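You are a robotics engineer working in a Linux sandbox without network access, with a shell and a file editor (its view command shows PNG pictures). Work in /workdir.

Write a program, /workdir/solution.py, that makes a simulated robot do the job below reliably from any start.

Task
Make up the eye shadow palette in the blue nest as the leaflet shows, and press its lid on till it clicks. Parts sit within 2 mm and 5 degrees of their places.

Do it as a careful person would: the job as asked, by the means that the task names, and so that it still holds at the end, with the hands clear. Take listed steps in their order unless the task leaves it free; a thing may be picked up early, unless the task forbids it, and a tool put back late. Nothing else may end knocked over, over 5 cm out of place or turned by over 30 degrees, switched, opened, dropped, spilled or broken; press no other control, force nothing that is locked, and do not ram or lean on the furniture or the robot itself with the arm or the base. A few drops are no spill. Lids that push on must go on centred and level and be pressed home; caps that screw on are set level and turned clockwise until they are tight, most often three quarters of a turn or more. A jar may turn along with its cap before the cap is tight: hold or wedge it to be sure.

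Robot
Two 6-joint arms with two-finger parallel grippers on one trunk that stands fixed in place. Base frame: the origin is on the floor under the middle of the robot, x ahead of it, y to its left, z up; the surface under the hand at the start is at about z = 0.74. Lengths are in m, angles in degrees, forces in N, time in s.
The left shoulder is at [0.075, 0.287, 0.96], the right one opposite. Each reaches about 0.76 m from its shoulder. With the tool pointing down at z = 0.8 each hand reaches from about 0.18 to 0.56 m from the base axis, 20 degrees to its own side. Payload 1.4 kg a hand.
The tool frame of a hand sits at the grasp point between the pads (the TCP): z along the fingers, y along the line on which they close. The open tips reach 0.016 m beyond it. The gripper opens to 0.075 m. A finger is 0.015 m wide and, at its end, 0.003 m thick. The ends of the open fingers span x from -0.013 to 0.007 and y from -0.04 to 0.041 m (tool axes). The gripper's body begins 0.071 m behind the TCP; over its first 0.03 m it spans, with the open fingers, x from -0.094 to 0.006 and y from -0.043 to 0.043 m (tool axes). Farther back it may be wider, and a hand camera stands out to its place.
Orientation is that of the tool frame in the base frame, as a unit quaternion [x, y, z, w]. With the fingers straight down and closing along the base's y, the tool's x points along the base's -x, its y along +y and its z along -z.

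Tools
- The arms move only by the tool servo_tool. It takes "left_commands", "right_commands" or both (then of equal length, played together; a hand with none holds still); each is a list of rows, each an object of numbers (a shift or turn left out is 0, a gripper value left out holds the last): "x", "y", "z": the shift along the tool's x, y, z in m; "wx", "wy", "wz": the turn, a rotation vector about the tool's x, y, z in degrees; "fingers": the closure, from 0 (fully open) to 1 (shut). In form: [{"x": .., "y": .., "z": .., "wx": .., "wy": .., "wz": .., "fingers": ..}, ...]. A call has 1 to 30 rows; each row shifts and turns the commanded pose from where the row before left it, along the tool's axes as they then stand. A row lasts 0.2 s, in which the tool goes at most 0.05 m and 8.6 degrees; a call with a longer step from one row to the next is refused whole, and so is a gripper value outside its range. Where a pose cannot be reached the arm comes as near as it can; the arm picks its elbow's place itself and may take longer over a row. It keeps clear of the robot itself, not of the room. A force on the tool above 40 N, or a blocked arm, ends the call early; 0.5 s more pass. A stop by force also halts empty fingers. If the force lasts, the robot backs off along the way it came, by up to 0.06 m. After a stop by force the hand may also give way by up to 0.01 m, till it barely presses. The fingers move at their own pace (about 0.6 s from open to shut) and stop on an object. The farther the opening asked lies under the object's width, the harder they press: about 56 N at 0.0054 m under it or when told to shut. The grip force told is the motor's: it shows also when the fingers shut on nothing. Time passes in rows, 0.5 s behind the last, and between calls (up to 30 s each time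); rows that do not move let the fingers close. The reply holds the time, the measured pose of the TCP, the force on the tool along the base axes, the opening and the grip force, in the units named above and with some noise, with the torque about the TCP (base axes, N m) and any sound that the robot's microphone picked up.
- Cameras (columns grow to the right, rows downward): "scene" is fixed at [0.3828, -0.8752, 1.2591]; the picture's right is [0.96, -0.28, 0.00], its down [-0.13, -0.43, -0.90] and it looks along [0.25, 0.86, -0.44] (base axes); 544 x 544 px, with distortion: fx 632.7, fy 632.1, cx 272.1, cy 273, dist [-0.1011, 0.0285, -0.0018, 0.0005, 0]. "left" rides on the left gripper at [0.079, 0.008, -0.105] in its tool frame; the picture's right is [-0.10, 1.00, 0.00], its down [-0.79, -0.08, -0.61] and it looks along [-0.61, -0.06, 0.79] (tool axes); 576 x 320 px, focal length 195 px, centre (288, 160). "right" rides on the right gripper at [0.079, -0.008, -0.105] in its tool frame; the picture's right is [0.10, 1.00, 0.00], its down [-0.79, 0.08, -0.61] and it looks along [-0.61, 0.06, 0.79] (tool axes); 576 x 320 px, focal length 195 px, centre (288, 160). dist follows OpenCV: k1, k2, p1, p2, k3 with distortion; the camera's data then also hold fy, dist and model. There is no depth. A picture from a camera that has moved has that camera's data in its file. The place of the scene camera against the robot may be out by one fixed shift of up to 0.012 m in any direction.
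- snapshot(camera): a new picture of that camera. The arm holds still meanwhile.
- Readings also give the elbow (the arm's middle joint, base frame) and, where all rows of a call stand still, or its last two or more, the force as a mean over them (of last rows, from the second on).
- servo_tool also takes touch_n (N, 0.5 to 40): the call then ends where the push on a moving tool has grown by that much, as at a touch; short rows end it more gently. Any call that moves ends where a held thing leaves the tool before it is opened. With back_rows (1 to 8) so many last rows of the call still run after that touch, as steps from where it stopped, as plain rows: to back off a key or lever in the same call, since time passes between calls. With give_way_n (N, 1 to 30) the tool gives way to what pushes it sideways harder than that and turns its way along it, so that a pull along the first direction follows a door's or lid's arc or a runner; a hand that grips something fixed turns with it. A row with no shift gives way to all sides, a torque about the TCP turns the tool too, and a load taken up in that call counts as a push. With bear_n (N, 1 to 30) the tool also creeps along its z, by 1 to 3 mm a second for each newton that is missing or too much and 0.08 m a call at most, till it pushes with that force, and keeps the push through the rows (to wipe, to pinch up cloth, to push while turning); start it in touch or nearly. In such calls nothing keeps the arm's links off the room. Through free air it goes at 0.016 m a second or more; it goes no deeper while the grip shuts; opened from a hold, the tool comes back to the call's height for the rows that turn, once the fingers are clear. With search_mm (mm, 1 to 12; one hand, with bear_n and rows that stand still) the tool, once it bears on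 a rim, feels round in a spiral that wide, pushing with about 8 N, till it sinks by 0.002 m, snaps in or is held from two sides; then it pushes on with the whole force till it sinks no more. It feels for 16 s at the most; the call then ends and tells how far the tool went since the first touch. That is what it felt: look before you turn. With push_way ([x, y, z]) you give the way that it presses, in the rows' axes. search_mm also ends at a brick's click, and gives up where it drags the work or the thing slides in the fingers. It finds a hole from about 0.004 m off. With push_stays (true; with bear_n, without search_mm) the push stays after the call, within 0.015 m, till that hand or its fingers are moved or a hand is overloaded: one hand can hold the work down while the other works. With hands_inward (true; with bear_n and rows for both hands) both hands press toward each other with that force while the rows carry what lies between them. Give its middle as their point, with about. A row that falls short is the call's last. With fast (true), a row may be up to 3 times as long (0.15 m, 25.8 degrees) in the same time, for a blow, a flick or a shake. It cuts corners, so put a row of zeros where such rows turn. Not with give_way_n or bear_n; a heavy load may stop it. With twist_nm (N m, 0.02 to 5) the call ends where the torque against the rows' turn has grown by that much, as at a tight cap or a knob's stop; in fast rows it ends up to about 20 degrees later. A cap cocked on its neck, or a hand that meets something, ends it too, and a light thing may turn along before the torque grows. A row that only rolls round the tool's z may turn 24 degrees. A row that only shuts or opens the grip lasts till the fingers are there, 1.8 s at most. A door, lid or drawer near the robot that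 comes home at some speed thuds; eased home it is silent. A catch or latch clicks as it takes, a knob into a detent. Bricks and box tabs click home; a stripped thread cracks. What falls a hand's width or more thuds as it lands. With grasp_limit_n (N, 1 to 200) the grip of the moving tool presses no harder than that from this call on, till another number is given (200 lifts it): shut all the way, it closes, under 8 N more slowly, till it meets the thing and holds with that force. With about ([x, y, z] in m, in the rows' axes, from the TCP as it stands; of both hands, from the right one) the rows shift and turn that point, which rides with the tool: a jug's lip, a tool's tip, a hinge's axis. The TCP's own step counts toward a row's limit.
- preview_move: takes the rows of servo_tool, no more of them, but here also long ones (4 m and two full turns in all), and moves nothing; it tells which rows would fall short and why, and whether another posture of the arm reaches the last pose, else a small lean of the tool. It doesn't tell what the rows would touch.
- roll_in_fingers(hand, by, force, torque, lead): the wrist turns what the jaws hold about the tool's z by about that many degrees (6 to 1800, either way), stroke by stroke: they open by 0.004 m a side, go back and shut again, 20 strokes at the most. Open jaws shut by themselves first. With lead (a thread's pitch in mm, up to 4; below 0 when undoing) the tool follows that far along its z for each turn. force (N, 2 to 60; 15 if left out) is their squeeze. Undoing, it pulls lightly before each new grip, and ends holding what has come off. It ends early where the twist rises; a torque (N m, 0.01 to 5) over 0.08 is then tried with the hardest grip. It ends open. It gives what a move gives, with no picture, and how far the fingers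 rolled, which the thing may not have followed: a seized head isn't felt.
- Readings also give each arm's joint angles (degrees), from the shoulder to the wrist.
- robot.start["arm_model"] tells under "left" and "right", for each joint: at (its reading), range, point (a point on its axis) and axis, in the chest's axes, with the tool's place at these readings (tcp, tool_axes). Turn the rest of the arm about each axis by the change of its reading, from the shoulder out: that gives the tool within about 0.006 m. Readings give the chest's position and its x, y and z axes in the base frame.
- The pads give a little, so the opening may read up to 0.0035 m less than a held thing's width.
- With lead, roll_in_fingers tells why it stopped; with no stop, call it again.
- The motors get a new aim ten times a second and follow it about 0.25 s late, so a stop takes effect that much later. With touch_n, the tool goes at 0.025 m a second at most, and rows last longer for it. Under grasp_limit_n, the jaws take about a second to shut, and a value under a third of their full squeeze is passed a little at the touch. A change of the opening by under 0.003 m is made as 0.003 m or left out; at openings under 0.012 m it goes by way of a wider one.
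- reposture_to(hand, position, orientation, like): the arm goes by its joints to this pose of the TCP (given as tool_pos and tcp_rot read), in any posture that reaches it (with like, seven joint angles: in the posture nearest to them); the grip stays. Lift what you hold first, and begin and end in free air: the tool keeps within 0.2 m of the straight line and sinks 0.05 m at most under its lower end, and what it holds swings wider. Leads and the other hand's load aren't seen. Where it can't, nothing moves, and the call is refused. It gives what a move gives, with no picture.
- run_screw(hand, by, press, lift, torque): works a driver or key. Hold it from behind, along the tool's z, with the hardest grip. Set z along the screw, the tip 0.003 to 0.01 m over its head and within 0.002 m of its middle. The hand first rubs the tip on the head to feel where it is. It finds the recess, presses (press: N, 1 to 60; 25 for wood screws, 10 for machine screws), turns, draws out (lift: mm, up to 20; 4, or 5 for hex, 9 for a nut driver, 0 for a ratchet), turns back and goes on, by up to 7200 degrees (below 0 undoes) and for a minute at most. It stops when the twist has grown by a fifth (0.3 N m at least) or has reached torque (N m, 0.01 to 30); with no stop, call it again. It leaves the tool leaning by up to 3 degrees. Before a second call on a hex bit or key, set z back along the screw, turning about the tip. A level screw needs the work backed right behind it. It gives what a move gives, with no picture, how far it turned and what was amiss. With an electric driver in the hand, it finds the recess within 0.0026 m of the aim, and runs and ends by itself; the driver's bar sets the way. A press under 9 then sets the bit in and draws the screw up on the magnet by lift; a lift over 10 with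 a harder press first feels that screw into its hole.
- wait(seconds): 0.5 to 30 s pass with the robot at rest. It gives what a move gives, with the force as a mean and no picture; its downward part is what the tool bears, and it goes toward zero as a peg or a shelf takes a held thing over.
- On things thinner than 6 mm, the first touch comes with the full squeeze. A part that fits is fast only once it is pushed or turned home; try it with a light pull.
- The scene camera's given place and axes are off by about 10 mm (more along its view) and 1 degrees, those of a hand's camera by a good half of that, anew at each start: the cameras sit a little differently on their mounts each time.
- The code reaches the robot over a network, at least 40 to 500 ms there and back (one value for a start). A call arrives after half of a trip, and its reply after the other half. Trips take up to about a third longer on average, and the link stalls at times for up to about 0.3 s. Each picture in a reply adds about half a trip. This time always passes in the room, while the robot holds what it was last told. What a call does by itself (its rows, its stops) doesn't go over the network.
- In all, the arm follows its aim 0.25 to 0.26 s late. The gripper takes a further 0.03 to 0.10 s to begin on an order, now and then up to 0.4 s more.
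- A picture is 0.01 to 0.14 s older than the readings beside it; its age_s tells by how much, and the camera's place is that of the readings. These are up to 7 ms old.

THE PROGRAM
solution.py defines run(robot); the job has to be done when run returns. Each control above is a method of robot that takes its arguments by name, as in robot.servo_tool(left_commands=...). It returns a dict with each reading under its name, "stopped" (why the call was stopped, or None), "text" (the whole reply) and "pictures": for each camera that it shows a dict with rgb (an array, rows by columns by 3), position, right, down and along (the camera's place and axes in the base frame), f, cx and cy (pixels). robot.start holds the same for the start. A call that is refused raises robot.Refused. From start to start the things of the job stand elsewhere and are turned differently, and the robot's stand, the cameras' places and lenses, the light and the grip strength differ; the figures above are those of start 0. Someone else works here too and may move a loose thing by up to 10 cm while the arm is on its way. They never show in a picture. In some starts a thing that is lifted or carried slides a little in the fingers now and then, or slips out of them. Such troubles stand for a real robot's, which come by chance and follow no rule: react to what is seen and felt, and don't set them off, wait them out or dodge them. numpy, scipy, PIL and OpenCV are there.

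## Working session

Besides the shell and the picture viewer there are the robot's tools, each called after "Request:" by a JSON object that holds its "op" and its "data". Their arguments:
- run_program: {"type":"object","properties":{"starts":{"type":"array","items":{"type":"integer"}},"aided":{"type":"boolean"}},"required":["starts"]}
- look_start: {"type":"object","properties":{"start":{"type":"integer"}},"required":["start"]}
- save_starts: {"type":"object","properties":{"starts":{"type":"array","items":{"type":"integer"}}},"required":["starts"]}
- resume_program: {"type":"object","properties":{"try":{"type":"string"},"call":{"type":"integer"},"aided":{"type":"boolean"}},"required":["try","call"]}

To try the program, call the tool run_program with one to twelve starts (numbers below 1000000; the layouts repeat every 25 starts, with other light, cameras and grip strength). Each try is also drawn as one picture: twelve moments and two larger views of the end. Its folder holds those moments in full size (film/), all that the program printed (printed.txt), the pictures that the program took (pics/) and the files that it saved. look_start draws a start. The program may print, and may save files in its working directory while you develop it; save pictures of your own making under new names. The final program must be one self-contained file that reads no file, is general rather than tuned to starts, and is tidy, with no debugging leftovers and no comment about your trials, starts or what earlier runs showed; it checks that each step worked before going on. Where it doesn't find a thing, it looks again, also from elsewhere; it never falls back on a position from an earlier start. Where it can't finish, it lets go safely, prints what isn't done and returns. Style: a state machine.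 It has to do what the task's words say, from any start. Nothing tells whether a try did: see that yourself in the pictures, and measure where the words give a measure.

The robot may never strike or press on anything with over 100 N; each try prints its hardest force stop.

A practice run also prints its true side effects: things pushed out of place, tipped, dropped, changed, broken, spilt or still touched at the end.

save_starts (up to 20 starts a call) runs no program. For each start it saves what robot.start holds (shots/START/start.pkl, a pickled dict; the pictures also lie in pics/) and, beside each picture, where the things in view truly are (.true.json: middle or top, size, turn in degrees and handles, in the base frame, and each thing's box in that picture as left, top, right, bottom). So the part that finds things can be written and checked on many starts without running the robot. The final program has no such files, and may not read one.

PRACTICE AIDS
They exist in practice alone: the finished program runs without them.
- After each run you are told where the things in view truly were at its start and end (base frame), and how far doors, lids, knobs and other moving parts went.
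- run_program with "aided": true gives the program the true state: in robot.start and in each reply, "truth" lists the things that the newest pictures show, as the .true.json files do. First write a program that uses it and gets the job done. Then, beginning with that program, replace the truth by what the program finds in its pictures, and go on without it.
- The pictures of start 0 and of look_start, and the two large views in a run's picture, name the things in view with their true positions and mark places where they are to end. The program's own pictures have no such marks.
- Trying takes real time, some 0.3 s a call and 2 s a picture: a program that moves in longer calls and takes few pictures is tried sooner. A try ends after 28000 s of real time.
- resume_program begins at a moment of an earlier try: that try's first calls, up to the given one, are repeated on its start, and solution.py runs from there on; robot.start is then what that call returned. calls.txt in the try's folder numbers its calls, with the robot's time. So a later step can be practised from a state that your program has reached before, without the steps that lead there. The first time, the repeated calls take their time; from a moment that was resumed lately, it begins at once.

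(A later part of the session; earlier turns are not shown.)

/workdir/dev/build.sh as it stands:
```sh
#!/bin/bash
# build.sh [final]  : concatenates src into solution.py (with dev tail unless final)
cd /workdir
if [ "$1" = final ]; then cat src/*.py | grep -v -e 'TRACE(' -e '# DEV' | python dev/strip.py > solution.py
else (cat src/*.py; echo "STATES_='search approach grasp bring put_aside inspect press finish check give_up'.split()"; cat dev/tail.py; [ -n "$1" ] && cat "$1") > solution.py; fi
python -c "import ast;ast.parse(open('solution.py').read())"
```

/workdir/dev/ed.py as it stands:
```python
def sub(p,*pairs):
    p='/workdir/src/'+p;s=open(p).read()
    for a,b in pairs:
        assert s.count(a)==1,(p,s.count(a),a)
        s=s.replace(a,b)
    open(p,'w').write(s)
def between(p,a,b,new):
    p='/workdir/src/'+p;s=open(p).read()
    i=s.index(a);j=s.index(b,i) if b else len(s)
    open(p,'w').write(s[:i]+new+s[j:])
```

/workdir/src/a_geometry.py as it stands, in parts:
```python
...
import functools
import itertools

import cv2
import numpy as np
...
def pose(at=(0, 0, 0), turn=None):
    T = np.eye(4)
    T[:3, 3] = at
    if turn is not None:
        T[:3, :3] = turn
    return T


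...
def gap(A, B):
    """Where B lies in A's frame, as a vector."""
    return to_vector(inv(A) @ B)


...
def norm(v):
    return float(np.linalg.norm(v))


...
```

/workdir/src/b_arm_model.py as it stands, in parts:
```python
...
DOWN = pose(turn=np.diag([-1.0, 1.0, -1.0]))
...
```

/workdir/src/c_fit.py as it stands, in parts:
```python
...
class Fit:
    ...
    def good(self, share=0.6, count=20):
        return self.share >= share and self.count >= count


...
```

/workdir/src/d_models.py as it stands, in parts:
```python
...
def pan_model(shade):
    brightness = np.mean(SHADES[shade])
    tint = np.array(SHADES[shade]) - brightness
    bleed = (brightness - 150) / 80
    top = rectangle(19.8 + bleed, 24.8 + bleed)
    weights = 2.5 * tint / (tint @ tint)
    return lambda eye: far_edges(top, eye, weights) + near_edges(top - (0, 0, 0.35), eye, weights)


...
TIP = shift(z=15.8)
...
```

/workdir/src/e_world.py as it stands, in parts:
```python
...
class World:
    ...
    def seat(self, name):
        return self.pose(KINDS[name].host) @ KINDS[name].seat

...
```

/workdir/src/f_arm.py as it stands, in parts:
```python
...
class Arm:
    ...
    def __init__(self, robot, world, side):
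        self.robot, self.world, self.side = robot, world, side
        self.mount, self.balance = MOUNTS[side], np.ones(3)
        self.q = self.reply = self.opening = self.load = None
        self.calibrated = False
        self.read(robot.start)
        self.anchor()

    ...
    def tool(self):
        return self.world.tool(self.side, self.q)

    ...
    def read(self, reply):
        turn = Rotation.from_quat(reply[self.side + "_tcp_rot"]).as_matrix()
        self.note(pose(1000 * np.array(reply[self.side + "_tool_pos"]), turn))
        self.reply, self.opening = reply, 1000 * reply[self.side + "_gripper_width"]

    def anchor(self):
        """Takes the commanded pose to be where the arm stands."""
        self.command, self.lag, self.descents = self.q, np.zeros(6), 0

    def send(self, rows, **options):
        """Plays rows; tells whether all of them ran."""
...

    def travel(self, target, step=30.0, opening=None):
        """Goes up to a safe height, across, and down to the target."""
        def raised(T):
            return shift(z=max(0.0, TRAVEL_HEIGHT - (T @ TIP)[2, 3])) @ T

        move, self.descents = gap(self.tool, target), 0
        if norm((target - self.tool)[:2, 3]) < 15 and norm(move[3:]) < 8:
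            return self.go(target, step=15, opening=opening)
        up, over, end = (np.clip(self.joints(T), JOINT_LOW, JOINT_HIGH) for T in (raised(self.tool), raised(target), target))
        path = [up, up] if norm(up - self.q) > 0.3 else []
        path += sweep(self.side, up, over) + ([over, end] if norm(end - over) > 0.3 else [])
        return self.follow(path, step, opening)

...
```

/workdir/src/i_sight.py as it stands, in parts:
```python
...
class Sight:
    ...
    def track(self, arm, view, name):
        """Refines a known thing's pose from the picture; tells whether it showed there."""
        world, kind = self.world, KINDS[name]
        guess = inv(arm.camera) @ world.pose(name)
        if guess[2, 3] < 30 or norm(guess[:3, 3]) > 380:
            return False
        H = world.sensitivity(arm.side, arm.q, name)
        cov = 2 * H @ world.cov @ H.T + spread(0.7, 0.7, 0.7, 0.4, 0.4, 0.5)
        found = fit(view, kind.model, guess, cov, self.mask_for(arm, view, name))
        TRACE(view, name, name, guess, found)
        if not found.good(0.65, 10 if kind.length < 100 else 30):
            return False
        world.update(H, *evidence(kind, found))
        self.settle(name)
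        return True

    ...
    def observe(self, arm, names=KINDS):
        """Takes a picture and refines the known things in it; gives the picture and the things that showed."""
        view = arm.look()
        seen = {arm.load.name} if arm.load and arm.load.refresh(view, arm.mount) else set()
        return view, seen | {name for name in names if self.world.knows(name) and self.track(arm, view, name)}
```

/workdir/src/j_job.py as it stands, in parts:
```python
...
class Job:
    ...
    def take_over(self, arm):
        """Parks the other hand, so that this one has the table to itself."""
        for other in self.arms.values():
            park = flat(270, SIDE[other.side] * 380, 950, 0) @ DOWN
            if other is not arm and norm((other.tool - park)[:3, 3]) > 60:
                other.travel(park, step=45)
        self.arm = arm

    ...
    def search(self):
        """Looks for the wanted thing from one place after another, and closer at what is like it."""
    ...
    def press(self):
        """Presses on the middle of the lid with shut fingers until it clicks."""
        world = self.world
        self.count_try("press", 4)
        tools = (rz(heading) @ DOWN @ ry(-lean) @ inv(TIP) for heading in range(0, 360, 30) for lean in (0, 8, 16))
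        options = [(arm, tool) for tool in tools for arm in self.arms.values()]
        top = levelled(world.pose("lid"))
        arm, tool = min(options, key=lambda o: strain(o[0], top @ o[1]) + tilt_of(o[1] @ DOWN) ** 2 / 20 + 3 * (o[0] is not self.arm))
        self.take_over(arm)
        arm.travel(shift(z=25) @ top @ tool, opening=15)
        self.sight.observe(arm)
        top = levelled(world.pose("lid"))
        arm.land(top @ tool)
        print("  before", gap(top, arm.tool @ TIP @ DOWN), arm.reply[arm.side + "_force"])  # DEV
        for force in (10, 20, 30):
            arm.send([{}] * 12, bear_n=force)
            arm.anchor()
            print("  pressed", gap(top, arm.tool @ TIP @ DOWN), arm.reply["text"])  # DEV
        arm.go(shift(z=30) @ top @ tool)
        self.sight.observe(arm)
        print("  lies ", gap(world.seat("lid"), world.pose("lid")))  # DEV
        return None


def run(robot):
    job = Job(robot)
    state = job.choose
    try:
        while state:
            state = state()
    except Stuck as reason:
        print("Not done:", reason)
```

View /tmp/a.png

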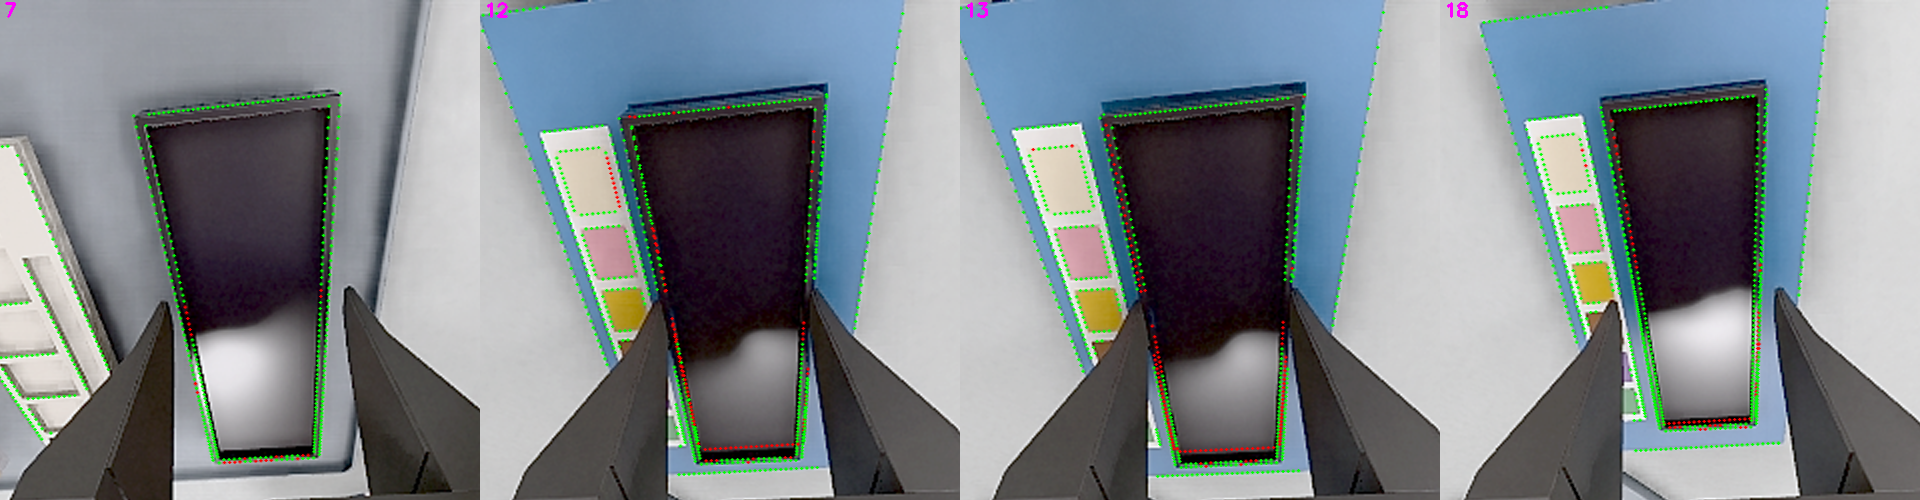

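```bash
cd /workdir; cat > /tmp/e.py <<'EOF'
exec(open('/workdir/dev/ed.py').read())
sub('d_models.py',("weights = 2.5 * tint / (tint @ tint)","weights = tint / norm(tint) * min(4.5 / norm(tint), 0.09)"))
sub('i_sight.py',("if not found.good(0.65, 10 if kind.length < 100 else 30):","if not found.good(0.55 if kind.small else 0.65, 10 if kind.length < 100 else 30):"))
sub('f_arm.py',
("        self.calibrated = False\n","        self.calibrated = self.clicked = False\n"),
("""        self.reply, self.opening = reply, 1000 * reply[self.side + "_gripper_width"]
""","""        self.reply, self.opening = reply, 1000 * reply[self.side + "_gripper_width"]
        self.clicked |= bool(re.search(r"heard:.*(snap|click)", reply.get("text", "")))
"""),
("""    def travel(self""","""    def press_till_click(self):
        \"\"\"Presses along the fingers, harder until there is a click, and draws back.\"\"\"
        for force in (14, 22, 30, 30):
            if self.clicked or not self.send([{}] * 14, bear_n=force):
                break
        pressed = self.tool[2, 3]
        for _ in range(5):
            if self.tool[2, 3] < pressed + 20:
                self.send([{"z": -0.005}] * 6 + [{}, {}])
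        self.anchor()

    def travel(self"""))
sub('a_geometry.py',("import itertools\n","import itertools\nimport re\n"))
between('j_job.py','        print("  before"','def run(','''        print("  before", gap(top, arm.tool @ TIP @ DOWN), arm.reply[arm.side + "_force"])  # DEV
        arm.press_till_click()
        self.sight.observe(arm)
        print("  lies ", gap(world.seat("lid"), world.pose("lid")))  # DEV
        return self.finish if any(arm.clicked for arm in self.arms.values()) else self.press

    def finish(self):
        """Takes both hands out of the way."""
        self.take_over(None)


''')
EOF
python /tmp/e.py; dev/build.sh
```

```text
(no output)
```

Request:
{"op": "run_program", "data": {"starts": [2,5,6,7,8,9], "aided": true}}

```text
start 2: the program ran to its end; ended at 159 s after 80 calls; force stops 0; side effects: palette case is still touched; picture: runs/026_start2/film.png
truly, at the start (base frame, m): palette nest middle [0.397, 0.038, 0.748], turned -102.0 degrees; palette case middle [0.46, 0.411, 0.757], turned -109.0 degrees; palette insert middle [0.544, 0.382, 0.757], turned -109.0 degrees; eye shadow pan middle [0.61, -0.244, 0.756], turned -89.0 degrees; eye shadow pan middle [0.611, -0.312, 0.756], turned -89.0 degrees; eye shadow pan middle [0.613, -0.38, 0.756], turned -89.0 degrees; eye shadow pan middle [0.53, -0.245, 0.756], turned -89.0 degrees; eye shadow pan middle [0.531, -0.313, 0.756], turned -89.0 degrees; eye shadow pan middle [0.533, -0.381, 0.756], turned -89.0 degrees; shadow applicator middle [0.446, -0.315, 0.756], turned -89.0 degrees; palette lid middle [0.627, 0.353, 0.757], turned -109.0 degrees; yellow t-shirt middle [0.31, -0.686, 0.775], its own corners (two of the hem, then the upper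 outer ends) [[0.305, -0.767, 0.742], [0.287, -0.691, 0.741], [0.408, -0.67, 0.741], [0.237, -0.747, 0.743]], the middle of its top edge [0.362, -0.594, 0.742], 17% lying open; second palette tray middle [0.526, -0.313, 0.746], turned -89.0 degrees; first palette tray middle [0.544, 0.382, 0.75], turned -109.0 degrees
truly, at the end (base frame, m): palette nest middle [0.397, 0.038, 0.748], turned -102.0 degrees; palette case middle [0.401, 0.011, 0.761], turned 79.0 degrees; palette insert middle [0.544, 0.382, 0.757], turned -109.0 degrees; eye shadow pan middle [0.61, -0.244, 0.756], turned -89.0 degrees; eye shadow pan middle [0.611, -0.312, 0.756], turned -89.0 degrees; eye shadow pan middle [0.613, -0.38, 0.756], turned -89.0 degrees; eye shadow pan middle [0.53, -0.245, 0.756], turned -89.0 degrees; eye shadow pan middle [0.531, -0.313, 0.756], turned -89.0 degrees; eye shadow pan middle [0.533, -0.381, 0.756], turned -89.0 degrees; shadow applicator middle [0.446, -0.315, 0.756], turned -89.0 degrees; palette lid middle [0.627, 0.353, 0.757], turned -109.0 degrees; second palette tray middle [0.526, -0.313, 0.746], turned -89.0 degrees; yellow t-shirt middle [0.31, -0.686, 0.775], its own corners (two of the hem, then the upper outer ends) [[0.305, -0.767, 0.742], [0.287, -0.691, 0.741], [0.408, -0.67, 0.741], [0.237, -0.747, 0.743]], the middle of its top edge [0.362, -0.594, 0.742], 17% lying open; first palette tray middle [0.544, 0.382, 0.75], turned -109.0 degrees
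truly, parts that move: gift box lid turns from 0 (shut) to 115 (open) degrees: 110 at the start, 110 to 110 on the way, 110 at the end
[search nest c0 p0]
[search case c5 p2]
  plan left 0 True (0, 0, 0, 14)
[approach case c11 p5]
  off [ 0.7  1.4  0.2 -0.2 -0.  -0.2] -0.2
[grasp case c18 p8]
  width 55.2 25.2 moved [ 1.3  0.7 -0.3]
  rise -0.7
  in hand [ 1.2  0.  -0.3  2.9  0.  -0.5]
[bring case c23 p9]
[search nest c26 p10]
[bring case c36 p15]
  down  [ 1.9 -0.   3.7  0.4 -0.1  0.3] [3.3 3.7 4.1 3.7] [-0.4, 0.5, 2.1] [0. 0. 0.]
  down  [ 1.6  0.1  3.4  0.6 -0.5 -0.2] [2.3 3.9 4.5 2.9] [-1.1, 1.4, 2.7] [-1.5  0.  -0.2]
  down  [ 0.3 -0.5  3.5  0.2 -0.4  0.2] [2.8 4.  4.2 3. ] [-0.9, 1.0, 2.4] [-2.2 -0.  -0.1]
  down  [-0.4  1.   3.5  0.5 -0.3  0.1] [2.8 3.7 4.3 3.3] [-0.5, 1.3, 1.7] [-2.3  0.2 -0.2]
  down  [-0.8  0.3  2.8  0.4 -1.   0.3] [1.2 4.1 4.5 1.5] [0.5, 0.8, 0.8] [-2.1 -0.2 -0.2]
  down  [-0.2 -0.8  3.4  0.5 -0.5 -0. ] [2.5 3.9 4.4 3. ] [0.0, -0.1, 3.2] [-1.9 -0.3 -0.3]
  down  [-0.   0.2  4.  -0.1 -0.1  0.1] [3.9 4.1 4.  3.9] [0.3, 0.0, 2.3] [-1.8  0.  -0.3]
  down  [ 0.3  0.7  3.3  0.5 -0.5  0.2] [2.3 3.9 4.4 2.8] [-1.1, 0.1, 0.2] [-1.8 -0.  -0.3]
  down  [-0.9 -1.3  4.8 -0.2  0.5 -0.1] [5.6 4.1 3.9 5.4] [-0.6, 0.1, 1.0] [-1.9 -0.3 -0.4]
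  down  [ 0.2 -1.   3.8 -0.  -0.4 -0.2] [3.2 4.5 4.5 3.2] [-0.4, -0.3, 3.2] [-1.6  0.2 -0.3]
  down  [-0.1  0.2  3.7 -0.  -0.4  0. ] [3.1 4.3 4.3 3.1] [-0.1, -0.4, 1.9] [-1.6  0.5 -0.3]
  down  [ 0.2 -0.2  4.1 -0.2 -0.1  0. ] [4.1 4.3 4.1 3.9] [-0.6, -0.9, 2.1] [-1.6  0.4 -0.3]
  down  [-0.7  0.2  4.1  0.3  0.  -0.1] [4.  3.9 4.2 4.3] [-0.3, 0.4, 1.3] [-1.7  0.5 -0.3]
  down  [ 0.3  1.   3.8 -0.1 -0.4  0.3] [3.3 4.4 4.3 3.2] [-0.3, 0.1, 2.0] [-1.5  0.4 -0.2]
  down  [ 0.2  1.4  4.   0.2 -0.1  0.2] [3.7 4.1 4.2 3.9] [1.1, 0.0, 1.9] [-1.5  0.  -0.4]
  down  [ 0.2 -0.1  4.2 -0.4 -0.1  0.1] [4.3 4.5 4.1 3.9] [-0.1, 0.9, 2.3] [-1.6 -0.5 -0.4]
  down  [ 0.3  0.   3.9  0.2 -0.1  0.1] [3.7 3.9 4.1 3.9] [-0.5, -0.2, 2.5] [-1.7 -0.4 -0.5]
  down  [ 0.4 -0.5  4.   0.3 -0.   0.1] [3.8 3.9 4.2 4.1] [-1.7, 0.1, 1.8] [-1.8 -0.4 -0.5]
  down  [-0.2 -0.3  3.  -0.3 -1.2 -0.2] [1.4 4.8 4.5 1.1] [0.3, 1.3, 1.1] [-2.  -0.3 -0.5]
  down  [-1.2  0.8  3.9  0.2 -0.1  0.1] [3.6 4.  4.2 3.8] [-0.8, 0.3, 0.9] [-1.9 -0.1 -0.5]
Not done: too many tries to seat the case

start 5: the program ran to its end; ended at 144 s after 73 calls; force stops 0; side effects: palette case is still touched; picture: runs/026_start5/film.png
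truly, at the start (base frame, m): palette nest middle [0.417, 0.009, 0.748], turned 28.0 degrees; palette case middle [0.431, 0.296, 0.757], turned -93.0 degrees; palette insert middle [0.518, 0.291, 0.757], turned -93.0 degrees; eye shadow pan middle [0.614, -0.319, 0.756], turned -108.0 degrees; eye shadow pan middle [0.594, -0.384, 0.756], turned -108.0 degrees; eye shadow pan middle [0.573, -0.449, 0.756], turned -108.0 degrees; eye shadow pan middle [0.538, -0.295, 0.756], turned -108.0 degrees; eye shadow pan middle [0.517, -0.36, 0.756], turned -108.0 degrees; eye shadow pan middle [0.497, -0.425, 0.756], turned -108.0 degrees; shadow applicator middle [0.436, -0.334, 0.756], turned -108.0 degrees; palette lid middle [0.606, 0.286, 0.757], turned -93.0 degrees; yellow t-shirt middle [0.31, -0.686, 0.775], its own corners (two of the hem, then the upper outer ends) [[0.305, -0.767, 0.742], [0.287, -0.691, 0.741], [0.408, -0.67, 0.741], [0.237, -0.747, 0.743]], the middle of its top edge [0.362, -0.594, 0.742], 17% lying open; first palette tray middle [0.518, 0.291, 0.75], turned -93.0 degrees; second palette tray middle [0.513, -0.358, 0.746], turned -108.0 degrees
truly, at the end (base frame, m): palette nest middle [0.417, 0.009, 0.748], turned 28.0 degrees; palette case middle [0.436, 0.029, 0.761], turned -152.0 degrees; palette insert middle [0.519, 0.291, 0.757], turned -93.0 degrees; eye shadow pan middle [0.614, -0.319, 0.756], turned -108.0 degrees; eye shadow pan middle [0.594, -0.384, 0.756], turned -108.0 degrees; eye shadow pan middle [0.573, -0.449, 0.756], turned -108.0 degrees; eye shadow pan middle [0.538, -0.295, 0.756], turned -108.0 degrees; eye shadow pan middle [0.517, -0.36, 0.756], turned -108.0 degrees; eye shadow pan middle [0.497, -0.425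, 0.756], turned -108.0 degrees; shadow applicator middle [0.436, -0.334, 0.756], turned -108.0 degrees; palette lid middle [0.606, 0.286, 0.757], turned -93.0 degrees; first palette tray middle [0.519, 0.291, 0.75], turned -93.0 degrees; second palette tray middle [0.513, -0.358, 0.746], turned -108.0 degrees; yellow t-shirt middle [0.31, -0.686, 0.775], its own corners (two of the hem, then the upper outer ends) [[0.305, -0.767, 0.742], [0.287, -0.691, 0.741], [0.408, -0.67, 0.741], [0.237, -0.747, 0.743]], the middle of its top edge [0.362, -0.594, 0.742], 17% lying open
truly, parts that move: gift box lid turns from 0 (shut) to 115 (open) degrees: 110 at the start, 110 to 110 on the way, 110 at the end
[search nest c0 p0]
[search case c5 p2]
  plan left 0 True (0, 0, 0, 14)
[approach case c17 p8]
  off [-1.8  0.3 -0.1 -0.  -0.1  0.3] 0.1
[grasp case c24 p11]
  width 55.1 29.1 moved [ 0.3 -0.9 -0.7]
  rise -0.7
  in hand [-0.1 -0.  -1.  -0.2 -0.1  0.1]
[bring case c29 p12]
  down  [-0.5 -0.   2.5 -0.3 -0.3 -0.1] [2.3 3.1 2.8 2. ] [-0.5, 0.8, 2.4] [0. 0. 0.]
  down  [ 1.8  1.   2.5  0.3 -0.5  0.2] [1.7 3.1 3.4 2. ] [0.8, 0.2, 3.3] [0.4 0.  0.1]
  down  [ 0.3  1.4  2.8  0.4 -0.3  0.2] [2.1 3.  3.4 2.5] [0.9, -0.1, 2.8] [-0.4 -0.4 -0. ]
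  down  [-0.1  0.3  2.8 -0.  -0.4 -0.1] [2.3 3.3 3.3 2.3] [0.1, -0.7, 2.6] [-0.5 -0.9 -0.1]
  down  [-0.5  0.2  3.   0.3 -0.3 -0.3] [2.5 3.2 3.5 2.8] [-0.1, 0.1, 3.1] [-0.5 -1.  -0.1]
  down  [ 0.  -1.6  3.1  0.  -0.5  0.1] [2.4 3.7 3.8 2.4] [0.8, -0.7, 2.6] [-0.3 -1.   0. ]
  down  [ 1.3 -0.   2.9  0.2 -0.5  0.1] [2.1 3.5 3.7 2.2] [-0.3, 0.5, 2.4] [-0.3 -0.5 -0. ]
  down  [-1.1 -0.2  3.3 -0.5 -0.4  0.1] [3.  4.  3.5 2.5] [-0.3, 0.1, 2.4] [-0.7 -0.5 -0. ]
  down  [ 1.4  0.3  2.8 -0.  -0.7  0.1] [1.8 3.9 3.8 1.8] [0.5, 0.0, 2.0] [-0.3 -0.4 -0.1]
  down  [ 0.5 -0.4  3.   0.4 -0.2 -0.1] [2.4 3.1 3.6 2.8] [-0.3, -0.4, 1.7] [-0.8 -0.5 -0.1]
  down  [-0.2  0.6  3.2 -0.2 -0.2 -0.2] [3.  3.7 3.4 2.7] [-1.5, -0.3, 2.8] [-1.  -0.4 -0.1]
  down  [ 1.4 -0.4  2.6  0.2 -0.7  0.3] [1.4 3.6 3.8 1.5] [0.3, 0.9, 2.0] [-0.9 -0.6 -0. ]
  down  [ 0.9 -0.3  3.   0.1 -0.6  0.3] [2.1 3.8 3.9 2.2] [-0.1, -0.3, 2.4] [-1.4 -0.4 -0.1]
  down  [ 0.  -1.2  3.   0.2 -0.6  0.1] [2.  3.7 3.9 2.2] [-0.1, 0.2, 2.8] [-1.7 -0.3 -0.2]
  down  [-1.2  0.   3.1  0.1 -0.4 -0.1] [2.5 3.7 3.8 2.5] [-0.5, -1.0, 2.4] [-1.7  0.1 -0.2]
  down  [-2.2  0.1  2.8 -0.3 -0.6 -0. ] [2.  3.9 3.6 1.7] [0.5, 1.0, 2.3] [-1.3  0.1 -0.2]
  down  [-1.7 -0.8  2.9  0.4 -0.3 -0.1] [2.3 3.2 3.6 2.7] [-0.1, 0.6, 1.3] [-0.5  0.  -0.2]
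  down  [-0.6  1.4  3.   0.4 -0.3  0.3] [2.4 3.2 3.6 2.8] [-0.7, 1.0, 1.3] [ 0.1  0.3 -0.1]
  down  [ 1.2  0.4  3.   0.3 -0.4  0.3] [2.3 3.4 3.6 2.6] [0.1, -0.1, 1.6] [ 0.3 -0.2 -0.2]
  down  [ 0.8  0.4  2.8  0.4 -0.4  0.1] [2.  3.2 3.6 2.4] [0.4, 0.2, 2.0] [-0.2 -0.4 -0.4]
Not done: too many tries to seat the case

start 6: the program ran to its end; ended at 207 s after 93 calls; force stops 0; side effects: none; picture: runs/026_start6/film.png
truly, at the start (base frame, m): palette nest middle [0.432, -0.075, 0.748], turned -37.0 degrees; palette case middle [0.485, 0.386, 0.757], turned -106.0 degrees; palette insert middle [0.569, 0.362, 0.757], turned -106.0 degrees; eye shadow pan middle [0.633, -0.311, 0.756], turned -91.0 degrees; eye shadow pan middle [0.631, -0.379, 0.756], turned -91.0 degrees; eye shadow pan middle [0.629, -0.447, 0.756], turned -91.0 degrees; eye shadow pan middle [0.553, -0.309, 0.756], turned -91.0 degrees; eye shadow pan middle [0.551, -0.377, 0.756], turned -91.0 degrees; eye shadow pan middle [0.549, -0.445, 0.756], turned -91.0 degrees; shadow applicator middle [0.466, -0.375, 0.756], turned -91.0 degrees; palette lid middle [0.653, 0.337, 0.757], turned -106.0 degrees; yellow t-shirt middle [0.31, -0.686, 0.775], its own corners (two of the hem, then the upper outer ends) [[0.305, -0.767, 0.742], [0.287, -0.691, 0.741], [0.408, -0.67, 0.741], [0.237, -0.747, 0.743]], the middle of its top edge [0.362, -0.594, 0.742], 17% lying open; gift box middle [0.19, 0.74, 0.885], turned 0.0 degrees; first palette tray middle [0.569, 0.362, 0.75], turned -106.0 degrees; small parcel middle [0.4, 0.8, 0.9], turned 0.0 degrees; second palette tray middle [0.546, -0.377, 0.746], turned -91.0 degrees
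truly, at the end (base frame, m): palette nest middle [0.432, -0.075, 0.748], turned -37.0 degrees; palette case middle [0.437, -0.067, 0.757], turned 143.0 degrees; palette insert middle [0.28, 0.147, 0.745], turned 1.0 degrees; eye shadow pan middle [0.633, -0.311, 0.756], turned -91.0 degrees; eye shadow pan middle [0.631, -0.379, 0.756], turned -91.0 degrees; eye shadow pan middle [0.629, -0.447, 0.756], turned -91.0 degrees; eye shadow pan middle [0.553, -0.309, 0.756], turned -91.0 degrees; eye shadow pan middle [0.551, -0.377, 0.756], turned -91.0 degrees; eye shadow pan middle [0.549, -0.445, 0.756], turned -91.0 degrees; shadow applicator middle [0.466, -0.375, 0.756], turned -91.0 degrees; palette lid middle [0.653, 0.337, 0.757], turned -106.0 degrees; yellow t-shirt middle [0.31, -0.686, 0.775], its own corners (two of the hem, then the upper outer ends) [[0.305, -0.767, 0.742], [0.287, -0.691, 0.741], [0.408, -0.67, 0.741], [0.237, -0.747, 0.743]], the middle of its top edge [0.362, -0.594, 0.742], 17% lying open; gift box middle [0.19, 0.74, 0.885], turned 0.0 degrees
] [-0.1, -0.2, 2.5] [-1.4  0.2 -0.2]
  lies  [-0.2  0.6  0.1 -0.2  0.1  0. ]
[search insert c40 p17]
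  plan left 0 False (180, 0, 0, 14)
[approach insert c44 p19]
  off [-2.  -0.6 -3.8  0.4 -0.3 -0.2] 3.8
  off [-1.3  0.3 -1.2  0.3 -0.  -0.2] 1.2
[grasp insert c53 p23]
  width 48.0 28.8 moved [ 0.4 -0.9 -1.3]
  rise -0.4
  in hand [ 0.6  0.2 -1.  -0.1 -0.1  0. ]
[put_aside insert c58 p24]
  plan right 0 True (0, 0, 0, 14)
[approach insert c64 p25]
  off [ 1.1 -1.6  3.3  0.5 -0.4 -0.4] -3.3
  off [ 0.   0.8 -0.6 -0.  -0.1 -0.1] 0.6
[grasp insert c76 p29]
  width 48.0 28.9 moved [ 0.4 -0.5 -0.7]
  rise -0.1
  in hand [-0.8  0.1 -0.9  0.4  0.1 -0.2]
[bring insert c81 p30]
[put_aside insert c81 p30]
  plan right 0 True (0, 0, 0, 14)
[approach insert c86 p31]
[search insert c92 p32]
Traceback (most recent call last):
  File "solution.py", line 1381, in run
    try: _run(_R(robot))
         ~~~~^^^^^^^^^^^
  File "solution.py", line 1345, in run
    state = state()
  File "solution.py", line 1375, in g
    _STATE[0] = name + ' ' + str(self.wanted if name == 'search' else self.part); print('[%s c%d p%d]' % (_STATE[0], _N[0], len(_LOG))); return fn(self, *a)
                                                                                                                                                ~~^^^^^^^^^^
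  File "solution.py", line 1152, in search
    if not self.look_at(rectangle(200, 200, x, y, 760), 290):
           ~~~~~~~~~~~~^^^^^^^^^^^^^^^^^^^^^^^^^^^^^^^^^^^^^
  File "solution.py", line 1066, in look_at
    self.take_over(arm)
    ~~~~~~~~~~~~~~^^^^^
  File "solution.py", line 1057, in take_over
    other.travel(park, step=45)
    ~~~~~~~~~~~~^^^^^^^^^^^^^^^
  File "solution.py", line 721, in travel
    return self.follow(path, step, opening)
           ~~~~~~~~~~~^^^^^^^^^^^^^^^^^^^^^
  File "solution.py", line 678, in follow
    return self.send(rows + [{}, {}])
           ~~~~~~~~~^^^^^^^^^^^^^^^^^
  File "solution.py", line 657, in send
    self.read(self.robot.servo_tool(**{self.side + "_commands": rows[k:k + 30]}, **options))
              ~~~~~~~~~~~~~~~~~~~~~^^^^^^^^^^^^^^^^^^^^^^^^^^^^^^^^^^^^^^^^^^^^^^^^^^^^^^^^
  File "solution.py", line 1365, in f
    o = getattr(s._r, n)(**k); _N[0] += 1
Refused: row 1 steps farther than a row can; nothing moved

start 7: the program ran to its end; ended at 257 s after 151 calls; force stops 0; side effects: none; picture: runs/026_start7/film.png
truly, at the start (base frame, m): palette nest middle [0.477, -0.033, 0.748], turned -149.0 degrees; palette case middle [0.438, 0.382, 0.757], turned -103.0 degrees; palette insert middle [0.524, 0.362, 0.757], turned -103.0 degrees; eye shadow pan middle [0.638, -0.249, 0.756], turned -90.0 degrees; eye shadow pan middle [0.638, -0.317, 0.756], turned -90.0 degrees; eye shadow pan middle [0.638, -0.385, 0.756], turned -90.0 degrees; eye shadow pan middle [0.558, -0.249, 0.756], turned -90.0 degrees; eye shadow pan middle [0.558, -0.317, 0.756], turned -90.0 degrees; eye shadow pan middle [0.558, -0.385, 0.756], turned -90.0 degrees; shadow applicator middle [0.473, -0.317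, 0.756], turned -90.0 degrees; palette lid middle [0.61, 0.343, 0.757], turned -103.0 degrees; yellow t-shirt middle [0.31, -0.686, 0.775], its own corners (two of the hem, then the upper outer ends) [[0.305, -0.767, 0.742], [0.287, -0.691, 0.741], [0.408, -0.67, 0.741], [0.237, -0.747, 0.743]], the middle of its top edge [0.362, -0.594, 0.742], 17% lying open; gift box middle [0.19, 0.74, 0.885], turned 0.0 degrees; first palette tray middle [0.524, 0.362, 0.75], turned -103.0 degrees; gift box lid middle [0.19, 0.817, 0.977], turned to 110.0 degrees (shut 0.0, open 115.0); small parcel middle [0.4, 0.8, 0.9], turned 0.0 degrees
truly, at the end (base frame, m): palette nest middle [0.477, -0.033, 0.748], turned -149.0 degrees; palette case middle [0.481, -0.04, 0.757], turned 31.0 degrees; palette insert middle [0.481, -0.04, 0.761], turned -149.0 degrees; eye shadow pan middle [0.638, -0.249, 0.756], turned -90.0 degrees; eye shadow pan middle [0.245, -0.168, 0.744], turned 176.0 degrees; eye shadow pan middle [0.638, -0.385, 0.756], turned -90.0 degrees; eye shadow pan middle [0.558, -0.249, 0.756], turned -90.0 degrees; eye shadow pan middle [0.558, -0.317, 0.756], turned -90.0 degrees; eye shadow pan middle [0.558, -0.385, 0.756], turned -90.0 degrees; shadow applicator middle [0.473, -0.317, 0.756], turned -90.0 degrees; palette lid middle [0.61, 0.343, 0.757], turned -103.0 degrees; first palette tray middle [0.524, 0.362, 0.75], turned -103.0 degrees; second palette tray middle [0.553, -0.317, 0.746], turned -90.0 degrees; gift box middle [0.19, 0.74, 0.885], turned 0.0 degrees; small parcel middle [0.4, 0.8, 0.9], turned 0.0 degrees; gift box lid middle [0.19, 0.817, 0.977], turned to 110.0 degrees (shut 0.0, open 115.0)
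truly, parts that move: gift box lid turns from 0 (shut) to 115 (open) degrees: 110 at the start, 110 to 110 on the way, 110 at the end
[search nest c0 p0]
[search case c4 p2]
  plan left 4 True (0, -8, 0, 14)
[approach case c10 p5]
  off [-1.2 -1.3 -0.8 -0.1 -0.2 -0.1] 0.7
[grasp case c17 p8]
  width 55.1 38.5 moved [-1.3  0.5 -1.3]
  rise -0.8
  in hand [ 0.6  0.1 -0.8 -0.7 -0.   0.2]
[bring case c22 p9]
  down  [ 0.6  0.2  1.   1.7  0.1 -0. ] [0.3 0.1 1.8 2. ] [0.2, 0.8, 2.8] [0. 0. 0.]
  lies  [ 0.2  0.4  1.1 -0.2  0.5  0.1]
  plan left 8 True (0, -8, 0, 14)
[approach insert c33 p13]
  off [ 0.5  0.4 -0.5 -0.1  0.1 -0. ] 0.6
[grasp insert c40 p16]
  width 47.9 35.6 moved [-0.9  1.2 -0.7]
  rise -0.0
  in hand [-1.6 -0.  -0.6  0.2  0.   0. ]
[bring insert c45 p17]
  down  [ 0.5  0.2  1.6 -0.8  0.6  0.1] [2.8 1.1 0.4 2.1] [0.3, 0.3, 2.9] [0. 0. 0.]
  lies  [ 0.5 -0.   0.1  0.5 -0.  -0. ]
[search cream c55 p21]
  plan right 28 False (270, 28, 0, 0)
[approach cream c62 p24]
  felt 13.5 2.5
  off [-7.5  1.4  1.1 -0.  -0.1 -0.2] 2.6
  off [-1.5  1.   3.4  0.4  0.  -0.2] -2.3
  off [-4.6  1.5  2.7 -0.  -0.   0.1] -0.2
  off [-0.6  0.8  4.8 -0.   0.  -0.1] -4.0
  off [-4.6 -0.1  2.4  0.  -0.4  0.1] 0.1
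  off [-4.8 -0.6  3.6  0.1 -0.2  0.1] -0.9
[grasp cream c81 p33]
  width 19.8 39.2 moved [-4.2 -0.6  1.4]
  rise 0.6
  in hand [ 0.  -1.3  0.  -0.  -0.  -0. ]
[put_aside cream c86 p34]
  plan right 10 True (0, 22, 0, 0)
[approach cream c93 p35]
[search cream c95 p36]
  plan right 10 True (180, 22, 0, 0)
[approach cream c99 p38]
[search cream c103 p40]
  plan right 10 True (180, 22, 0, 0)
[approach cream c107 p42]
[search cream c111 p44]
  plan right 10 True (180, 22, 0, 0)
[approach cream c115 p46]
[search cream c117 p47]
  plan right 10 True (180, 22, 0, 0)
[approach cream c121 p49]
[search cream c123 p50]
  plan right 10 True (180, 22, 0, 0)
[approach cream c127 p52]
[search cream c129 p53]
  plan right 10 True (180, 22, 0, 0)
[approach cream c133 p55]
[search cream c135 p56]
  plan right 10 True (180, 22, 0, 0)
[approach cream c139 p58]
[search cream c141 p59]
  plan right 10 True (180, 22, 0, 0)
[approach cream c145 p61]
[search cream c147 p62]
Not done: too many tries to reach the cream

start 8: the program ran to its end; ended at 818 s after 417 calls; force stops 0; side effects: none; picture: runs/026_start8/film.png
truly, at the start (base frame, m): palette nest middle [0.448, 0.094, 0.748], turned 156.0 degrees; palette case middle [0.466, 0.357, 0.757], turned -83.0 degrees; palette insert middle [0.553, 0.367, 0.757], turned -83.0 degrees; eye shadow pan middle [0.611, -0.235, 0.756], turned -86.0 degrees; eye shadow pan middle [0.616, -0.303, 0.756], turned -86.0 degrees; eye shadow pan middle [0.62, -0.37, 0.756], turned -86.0 degrees; eye shadow pan middle [0.531, -0.24, 0.756], turned -86.0 degrees; eye shadow pan middle [0.536, -0.308, 0.756], turned -86.0 degrees; eye shadow pan middle [0.54, -0.376, 0.756], turned -86.0 degrees; shadow applicator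 middle [0.451, -0.313, 0.756], turned -86.0 degrees; palette lid middle [0.641, 0.377, 0.757], turned -83.0 degrees; yellow t-shirt middle [0.31, -0.686, 0.775], its own corners (two of the hem, then the upper outer ends) [[0.305, -0.767, 0.742], [0.287, -0.691, 0.741], [0.408, -0.67, 0.741], [0.237, -0.747, 0.743]], the middle of its top edge [0.362, -0.594, 0.742], 17% lying open; gift box middle [0.19, 0.74, 0.885], turned 0.0 degrees; second palette tray middle [0.531, -0.308, 0.746], turned -86.0 degrees; small parcel middle [0.4, 0.8, 0.9], turned 0.0 degrees; first palette tray middle [0.553, 0.367, 0.75], turned -83.0 degrees
truly, at the end (base frame, m): palette nest middle [0.448, 0.094, 0.748], turned 156.0 degrees; palette case middle [0.445, 0.086, 0.757], turned 156.0 degrees; palette insert middle [0.445, 0.086, 0.761], turned 156.0 degrees; eye shadow pan middle [0.429, 0.085, 0.765], turned -24.0 degrees; eye shadow pan middle [0.501, 0.053, 0.765], turned -24.0 degrees; eye shadow pan middle [0.382, 0.106, 0.765], turned -23.0 degrees; eye shadow pan middle [0.477, 0.064, 0.765], turned 156.0 degrees; eye shadow pan middle [0.406, 0.095, 0.765], turned 156.0 degrees; eye shadow pan middle [0.454, 0.075, 0.765], turned -24.0 degrees; shadow applicator middle [0.451, 0.101, 0.765], turned 156.0 degrees; palette lid middle [0.237, -0.146, 0.745], turned 179.0 degrees; first palette tray middle [0.553, 0.367, 0.75], turned -83.0 degrees; second palette tray middle [0.531, -0.308, 0.746], turned -86.0 degrees; yellow t-shirt middle [0.31, -0.686, 0.775], its own corners (two of the hem, then the upper outer ends) [[0.305, -0.767, 0.742], [0.287, -0.691, 0.741], [0.408, -0.67, 0.741], [0.237, -0.747, 0.743]], the middle of its top edge [0.362, -0.594, 0.742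], 17% lying open
truly, parts that move: gift box lid turns from 0 (shut) to 115 (open) degrees: 110 at the start, 110 to 110 on the way, 110 at the end
 -0.2  0.2  0.1] [0.0, 1.8, 4.1]
  down  [-0.9 -0.2 -0.6 -0.   0.5 -0.1] [-0.6 -0.7 -0.7 -0.6] [-0.5, -0.4, 1.3] [-2.1  1.3 -0.1]
  lies  [-0.7 -0.3 -0.7  0.2  0.7  0.6]
  plan right 13 True (270, 22, 0, 0)
[approach green c218 p84]
  felt 15.5 0.5
  off [-1.8  0.4  0.7 -0.1 -0.  -0. ] 0.0
[grasp green c228 p88]
  width 19.9 26.2 moved [-0.1 -1.3 -0.5]
  rise -0.5
  in hand [-0.  -1.3  0.   0.1  0.   0. ]
[bring green c233 p89]
  gauge [15.4 -3.1  4.5 -0.7  0.1  0.4] [0.5, -0.7, 2.1]
  down  [ 0.2  0.6  0.2 -0.6  0.1 -0. ] [0.3 0.3 0.  0.1] [-0.7, -0.9, 1.3] [-1.9  3.5 -0.3]
  lies  [ 0.3  0.1 -0.3  0.2 -0.2 -0.4]
  plan right 0 False (0, 0, 0, 0)
[approach applicator c245 p94]
  felt 17.4 -1.7
  off [ 0.6  0.6  1.5 -0.1  0.1 -0. ] -1.5
  off [-0.3 -0.4 -0.6  0.  -0.1  0. ] 0.6
[grasp applicator c256 p99]
  width 6.8 46.1 moved [ 0.3 -0.6  0.3]
  rise 1.1
  in hand [-0.6  0.  -0.  -0.  -0.   0.3]
[put_aside applicator c261 p100]
  plan left 0 True (0, 0, 0, 0)
[approach applicator c266 p101]
  felt -2.6 9.6
  off [ -2.9   0.8 -19.4  -0.3  -0.5  -0.4] 19.4
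  off [ -0.4   1.4 -10.8  -0.8   0.3  -0.3] 10.8
  off [-0.2  1.7 -5.7 -0.4  0.1 -0.1] 5.7
  off [-0.2  1.1 -3.  -0.5  0.2 -0. ] 3.0
  off [-0.2  0.3 -2.4 -0.1  0.1 -0.1] 2.4
  off [-1.1 -0.5 -2.4  0.1 -0.1 -0.2] 2.4
  off [-1.8 -1.4 -4.   0.2 -0.3 -0.1] 4.0
  off [-0.4  1.2  0.6 -0.2 -0.1 -0.1] -0.6
[grasp applicator c291 p112]
  width 7.0 44.9 moved [-0.3 -1.1  0.2]
  rise -0.4
  in hand [-0.6  0.1 -0.  -0.1 -0.3  0.2]
[bring applicator c296 p113]
  down  [-0.5 -2.5  3.  -0.3 -0.2  0.2] [2.9 3.2 3.2 2.9] [0.4, 0.0, 2.9] [0. 0. 0.]
  down  [-1.3  0.2  2.7 -0.7  0.  -0.4] [2.8 2.8 2.7 2.7] [0.6, 1.0, 3.5] [ 0.4  1.9 -0.1]
  lies  [-0.2 -0.2 -1.   1.  -1.7 -0.3]
[search lid c307 p118]
  plan left 78 False (0, 0, 14, 14)
[approach lid c313 p121]
  off [-1.2 -2.6 -3.   0.5  0.1 -0.1] 3.5
  off [-0.9 -1.3 -1.4  0.4 -0.  -0. ] 1.7
  off [-0.1 -2.3 -2.6  0.2  0.1 -0.1] 3.1
  off [-0.1  0.1 -1.3 -0.2  0.  -0.2] 1.3
[grasp lid c326 p127]
  width 55.6 30.6 moved [-1.5 -0.1 -0.7]
  rise 0.7
  in hand [ 0.4 -1.4  0.  -0.4  0.1 -0.2]
[put_aside lid c331 p128]
  plan left 0 True (0, 0, 0, 14)
[approach lid c338 p129]
[search lid c340 p130]
  plan left 0 True (0, 0, 0, 14)
[approach lid c345 p132]
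[search lid c349 p133]
  plan left 0 True (0, 0, 0, 14)
[approach lid c354 p135]
[search lid c358 p136]
  plan left 0 True (0, 0, 0, 14)
[approach lid c363 p138]
[search lid c367 p139]
Not done: the lid is nowhere to be seen

start 9: the program ran to its end; ended at 635 s after 340 calls; force stops 0; side effects: none; picture: runs/026_start9/film.png
truly, at the start (base frame, m): palette nest middle [0.472, -0.095, 0.748], turned 131.0 degrees; palette case middle [0.407, 0.196, 0.757], turned -74.0 degrees; palette insert middle [0.492, 0.22, 0.757], turned -74.0 degrees; eye shadow pan middle [0.632, -0.296, 0.756], turned -93.0 degrees; eye shadow pan middle [0.628, -0.364, 0.756], turned -93.0 degrees; eye shadow pan middle [0.624, -0.432, 0.756], turned -93.0 degrees; eye shadow pan middle [0.552, -0.292, 0.756], turned -93.0 degrees; eye shadow pan middle [0.548, -0.36, 0.756], turned -93.0 degrees; eye shadow pan middle [0.544, -0.427, 0.756], turned -93.0 degrees; shadow applicator middle [0.463, -0.354, 0.756], turned -93.0 degrees; palette lid middle [0.577, 0.244, 0.757], turned -74.0 degrees; yellow t-shirt middle [0.31, -0.736, 0.775], its own corners (two of the hem, then the upper outer ends) [[0.305, -0.817, 0.742], [0.287, -0.741, 0.741], [0.408, -0.72, 0.741], [0.237, -0.797, 0.743]], the middle of its top edge [0.362, -0.644, 0.742], 17% lying open; gift box middle [0.19, 0.69, 0.885], turned 0.0 degrees; small parcel middle [0.4, 0.75, 0.9], turned 0.0 degrees; first palette tray middle [0.492, 0.22, 0.75], turned -74.0 degrees; second palette tray middle [0.543, -0.359, 0.746], turned -93.0 degrees
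truly, at the end (base frame, m): palette nest middle [0.472, -0.096, 0.748], turned 131.0 degrees; palette case middle [0.466, -0.101, 0.757], turned -49.0 degrees; palette insert middle [0.467, -0.102, 0.761], turned 131.0 degrees; eye shadow pan middle [0.452, -0.097, 0.765], turned -49.0 degrees; eye shadow pan middle [0.504, -0.156, 0.765], turned -49.0 degrees; eye shadow pan middle [0.419, -0.058, 0.765], turned -49.0 degrees; eye shadow pan middle [0.487, -0.136, 0.765], turned 132.0 degrees; eye shadow pan middle [0.436, -0.077, 0.765], turned -49.0 degrees; eye shadow pan middle [0.47, -0.117, 0.765], turned -48.0 degrees; shadow applicator middle [0.478, -0.091, 0.765], turned -49.0 degrees; palette lid middle [0.466, -0.101, 0.767], turned -49.0 degrees; gift box middle [0.19, 0.69, 0.885], turned 0.0 degrees; first palette tray middle [0.492, 0.22, 0.75], turned -74.0 degrees; second palette tray middle [0.543, -0.359, 0.746], turned -93.0 degrees; yellow t-shirt middle [0.31, -0.736, 0.775], its own corners (two of the hem, then the upper outer ends) [[0.305, -0.817, 0.742], [0.287, -0.741, 0.741], [0.408, -0.72, 0.741], [0.237, -0.797, 0.743]], the middle of its top edge [0.362, -0.644, 0.742], 17% lying open
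truly, parts that move: gift box lid turns from 0 (shut) to 115 (open) degrees: 110 at the start, 110 to 110 on the way, 110 at the end
2, 3.2] [-1.2  1.6 -0.2]
  lies  [ 0.4  0.2 -0.5  0.2 -0.   0. ]
  plan right 0 True (0, 0, 0, 0)
[approach purple c209 p80]
  felt 15.2 0.8
  off [-0.  -1.2 -0.6  0.4  0.4 -0.1] 0.6
[grasp purple c218 p84]
  width 24.8 36.0 moved [-0.  -0.7  0.7]
  rise 1.3
  off [0.1 0.7 0.7 0.8 0.2 0. ] -0.7
[grasp purple c225 p85]
  width 25.0 36.2 moved [ 0.2 -0.6  0.1]
  rise -1.4
  off [ 0.4 -0.5 -0.   0.3  0.   0.1] 0.0
[grasp purple c232 p86]
  width 24.8 41.1 moved [-0.8  0.8  0.4]
  rise 0.9
  in hand [-1.2 -0.  -0.  -0.   0.   0.1]
[bring purple c237 p87]
  gauge [14.4 -0.2  3.3 -0.3 -0.   0.2] [0.2, -0.5, 5.0]
  down  [-0.  -0.7  0.1 -0.4 -0.1 -0.1] [ 0.1  0.2  0.  -0. ] [-0.7, -0.4, 4.0] [-1.   0.1 -0.2]
  lies  [-0.  -0.2  0.1 -0.   0.7  0.1]
  plan right 14 True (270, 22, 0, 0)
[approach green c248 p92]
  felt 14.6 1.4
  off [-4.  -0.2  0.2  0.2 -0.9 -0. ] 1.3
  off [-2.1  0.2  0.4  0.1 -0.4 -0.1] 0.4
[grasp green c260 p97]
  width 19.7 39.8 moved [-0.8 -0.3 -0.4]
  rise 0.3
  in hand [ 0. -3.  0.  0.  0.  0.]
[bring green c265 p98]
  gauge [13.9 -2.4  3.5 -0.5 -0.1  0.1] [-0.8, 0.3, 3.4]
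  down  [-0.4  0.5  2.5 -0.4  0.1 -0.2] [2.7 2.6 2.4 2.5] [-2.1, -0.9, 5.2] [-0.7  1.9 -0. ]
  down  [-0.6 -2.6  3.4 -0.8  0.3  0.1] [3.7 3.6 3.2 3.3] [-0.5, -1.8, 4.4] [-0.5  1.7  0. ]
  down  [ 0.4  0.4 -0.2 -0.3  0.1 -0. ] [-0.1 -0.2 -0.3 -0.3] [0.1, 0.2, 2.2] [-0.3  2.6 -0. ]
  lies  [-0.2  0.2 -0.6  0.1  0.  -0.9]
  plan right 0 True (0, 0, 0, 0)
[approach applicator c280 p105]
  felt 14.2 1.5
  off [-0.2  1.   1.2 -0.2 -0.2  0.3] -1.2
  off [ 0.9 -0.3  0.8  0.   0.2 -0.1] -0.8
[grasp applicator c291 p110]
  width 7.1 32.9 moved [ 0.5 -1.2  0.1]
  rise -0.7
  in hand [-1.7  0.   0.  -0.3  0.3  0.5]
[bring applicator c296 p111]
  down  [ 2.5 -0.3  3.3 -0.1 -0.9  0.1] [2.6 4.  4.  2.6] [0.2, 0.6, 4.6] [0. 0. 0.]
  down  [-0.   0.6  1.6  0.1  0.1  0.7] [1.6 1.5 1.5 1.6] [-0.2, 0.7, 3.1] [-1.9  0.3 -0.1]
  lies  [-0.2  0.4 -0.5  0.8  0.3  0.2]
  plan left 8 True (180, 16, 0, 22)
[approach lid c307 p116]
  off [-1.1  0.2  0.  -0.1  0.5 -0. ] 0.3
[grasp lid c316 p119]
  width 55.1 46.9 moved [-1.   1.1 -0.8]
  rise -0.6
  in hand [ 1.5  0.  -1.3 -0.1  0.2 -0.2]
[bring lid c321 p120]
  down  [-0.8  0.1  0.4 -0.1  0.1  0.1] [0.5 0.3 0.2 0.4] [1.2, -0.3, 2.2] [0. 0. 0.]
  lies  [-0.5 -0.   0.1  0.4  0.3  0.1]
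[press None c330 p124]
  before [-0.5 -0.4 -0.3 -0.1 -0.1  0.2] [0.1, -0.2, 4.4]
   SOUND 335 heard: snap
  lies  [ 0.4 -0.2  0.2 -0.  -0.   0.1]
[finish None c338 p126]
```

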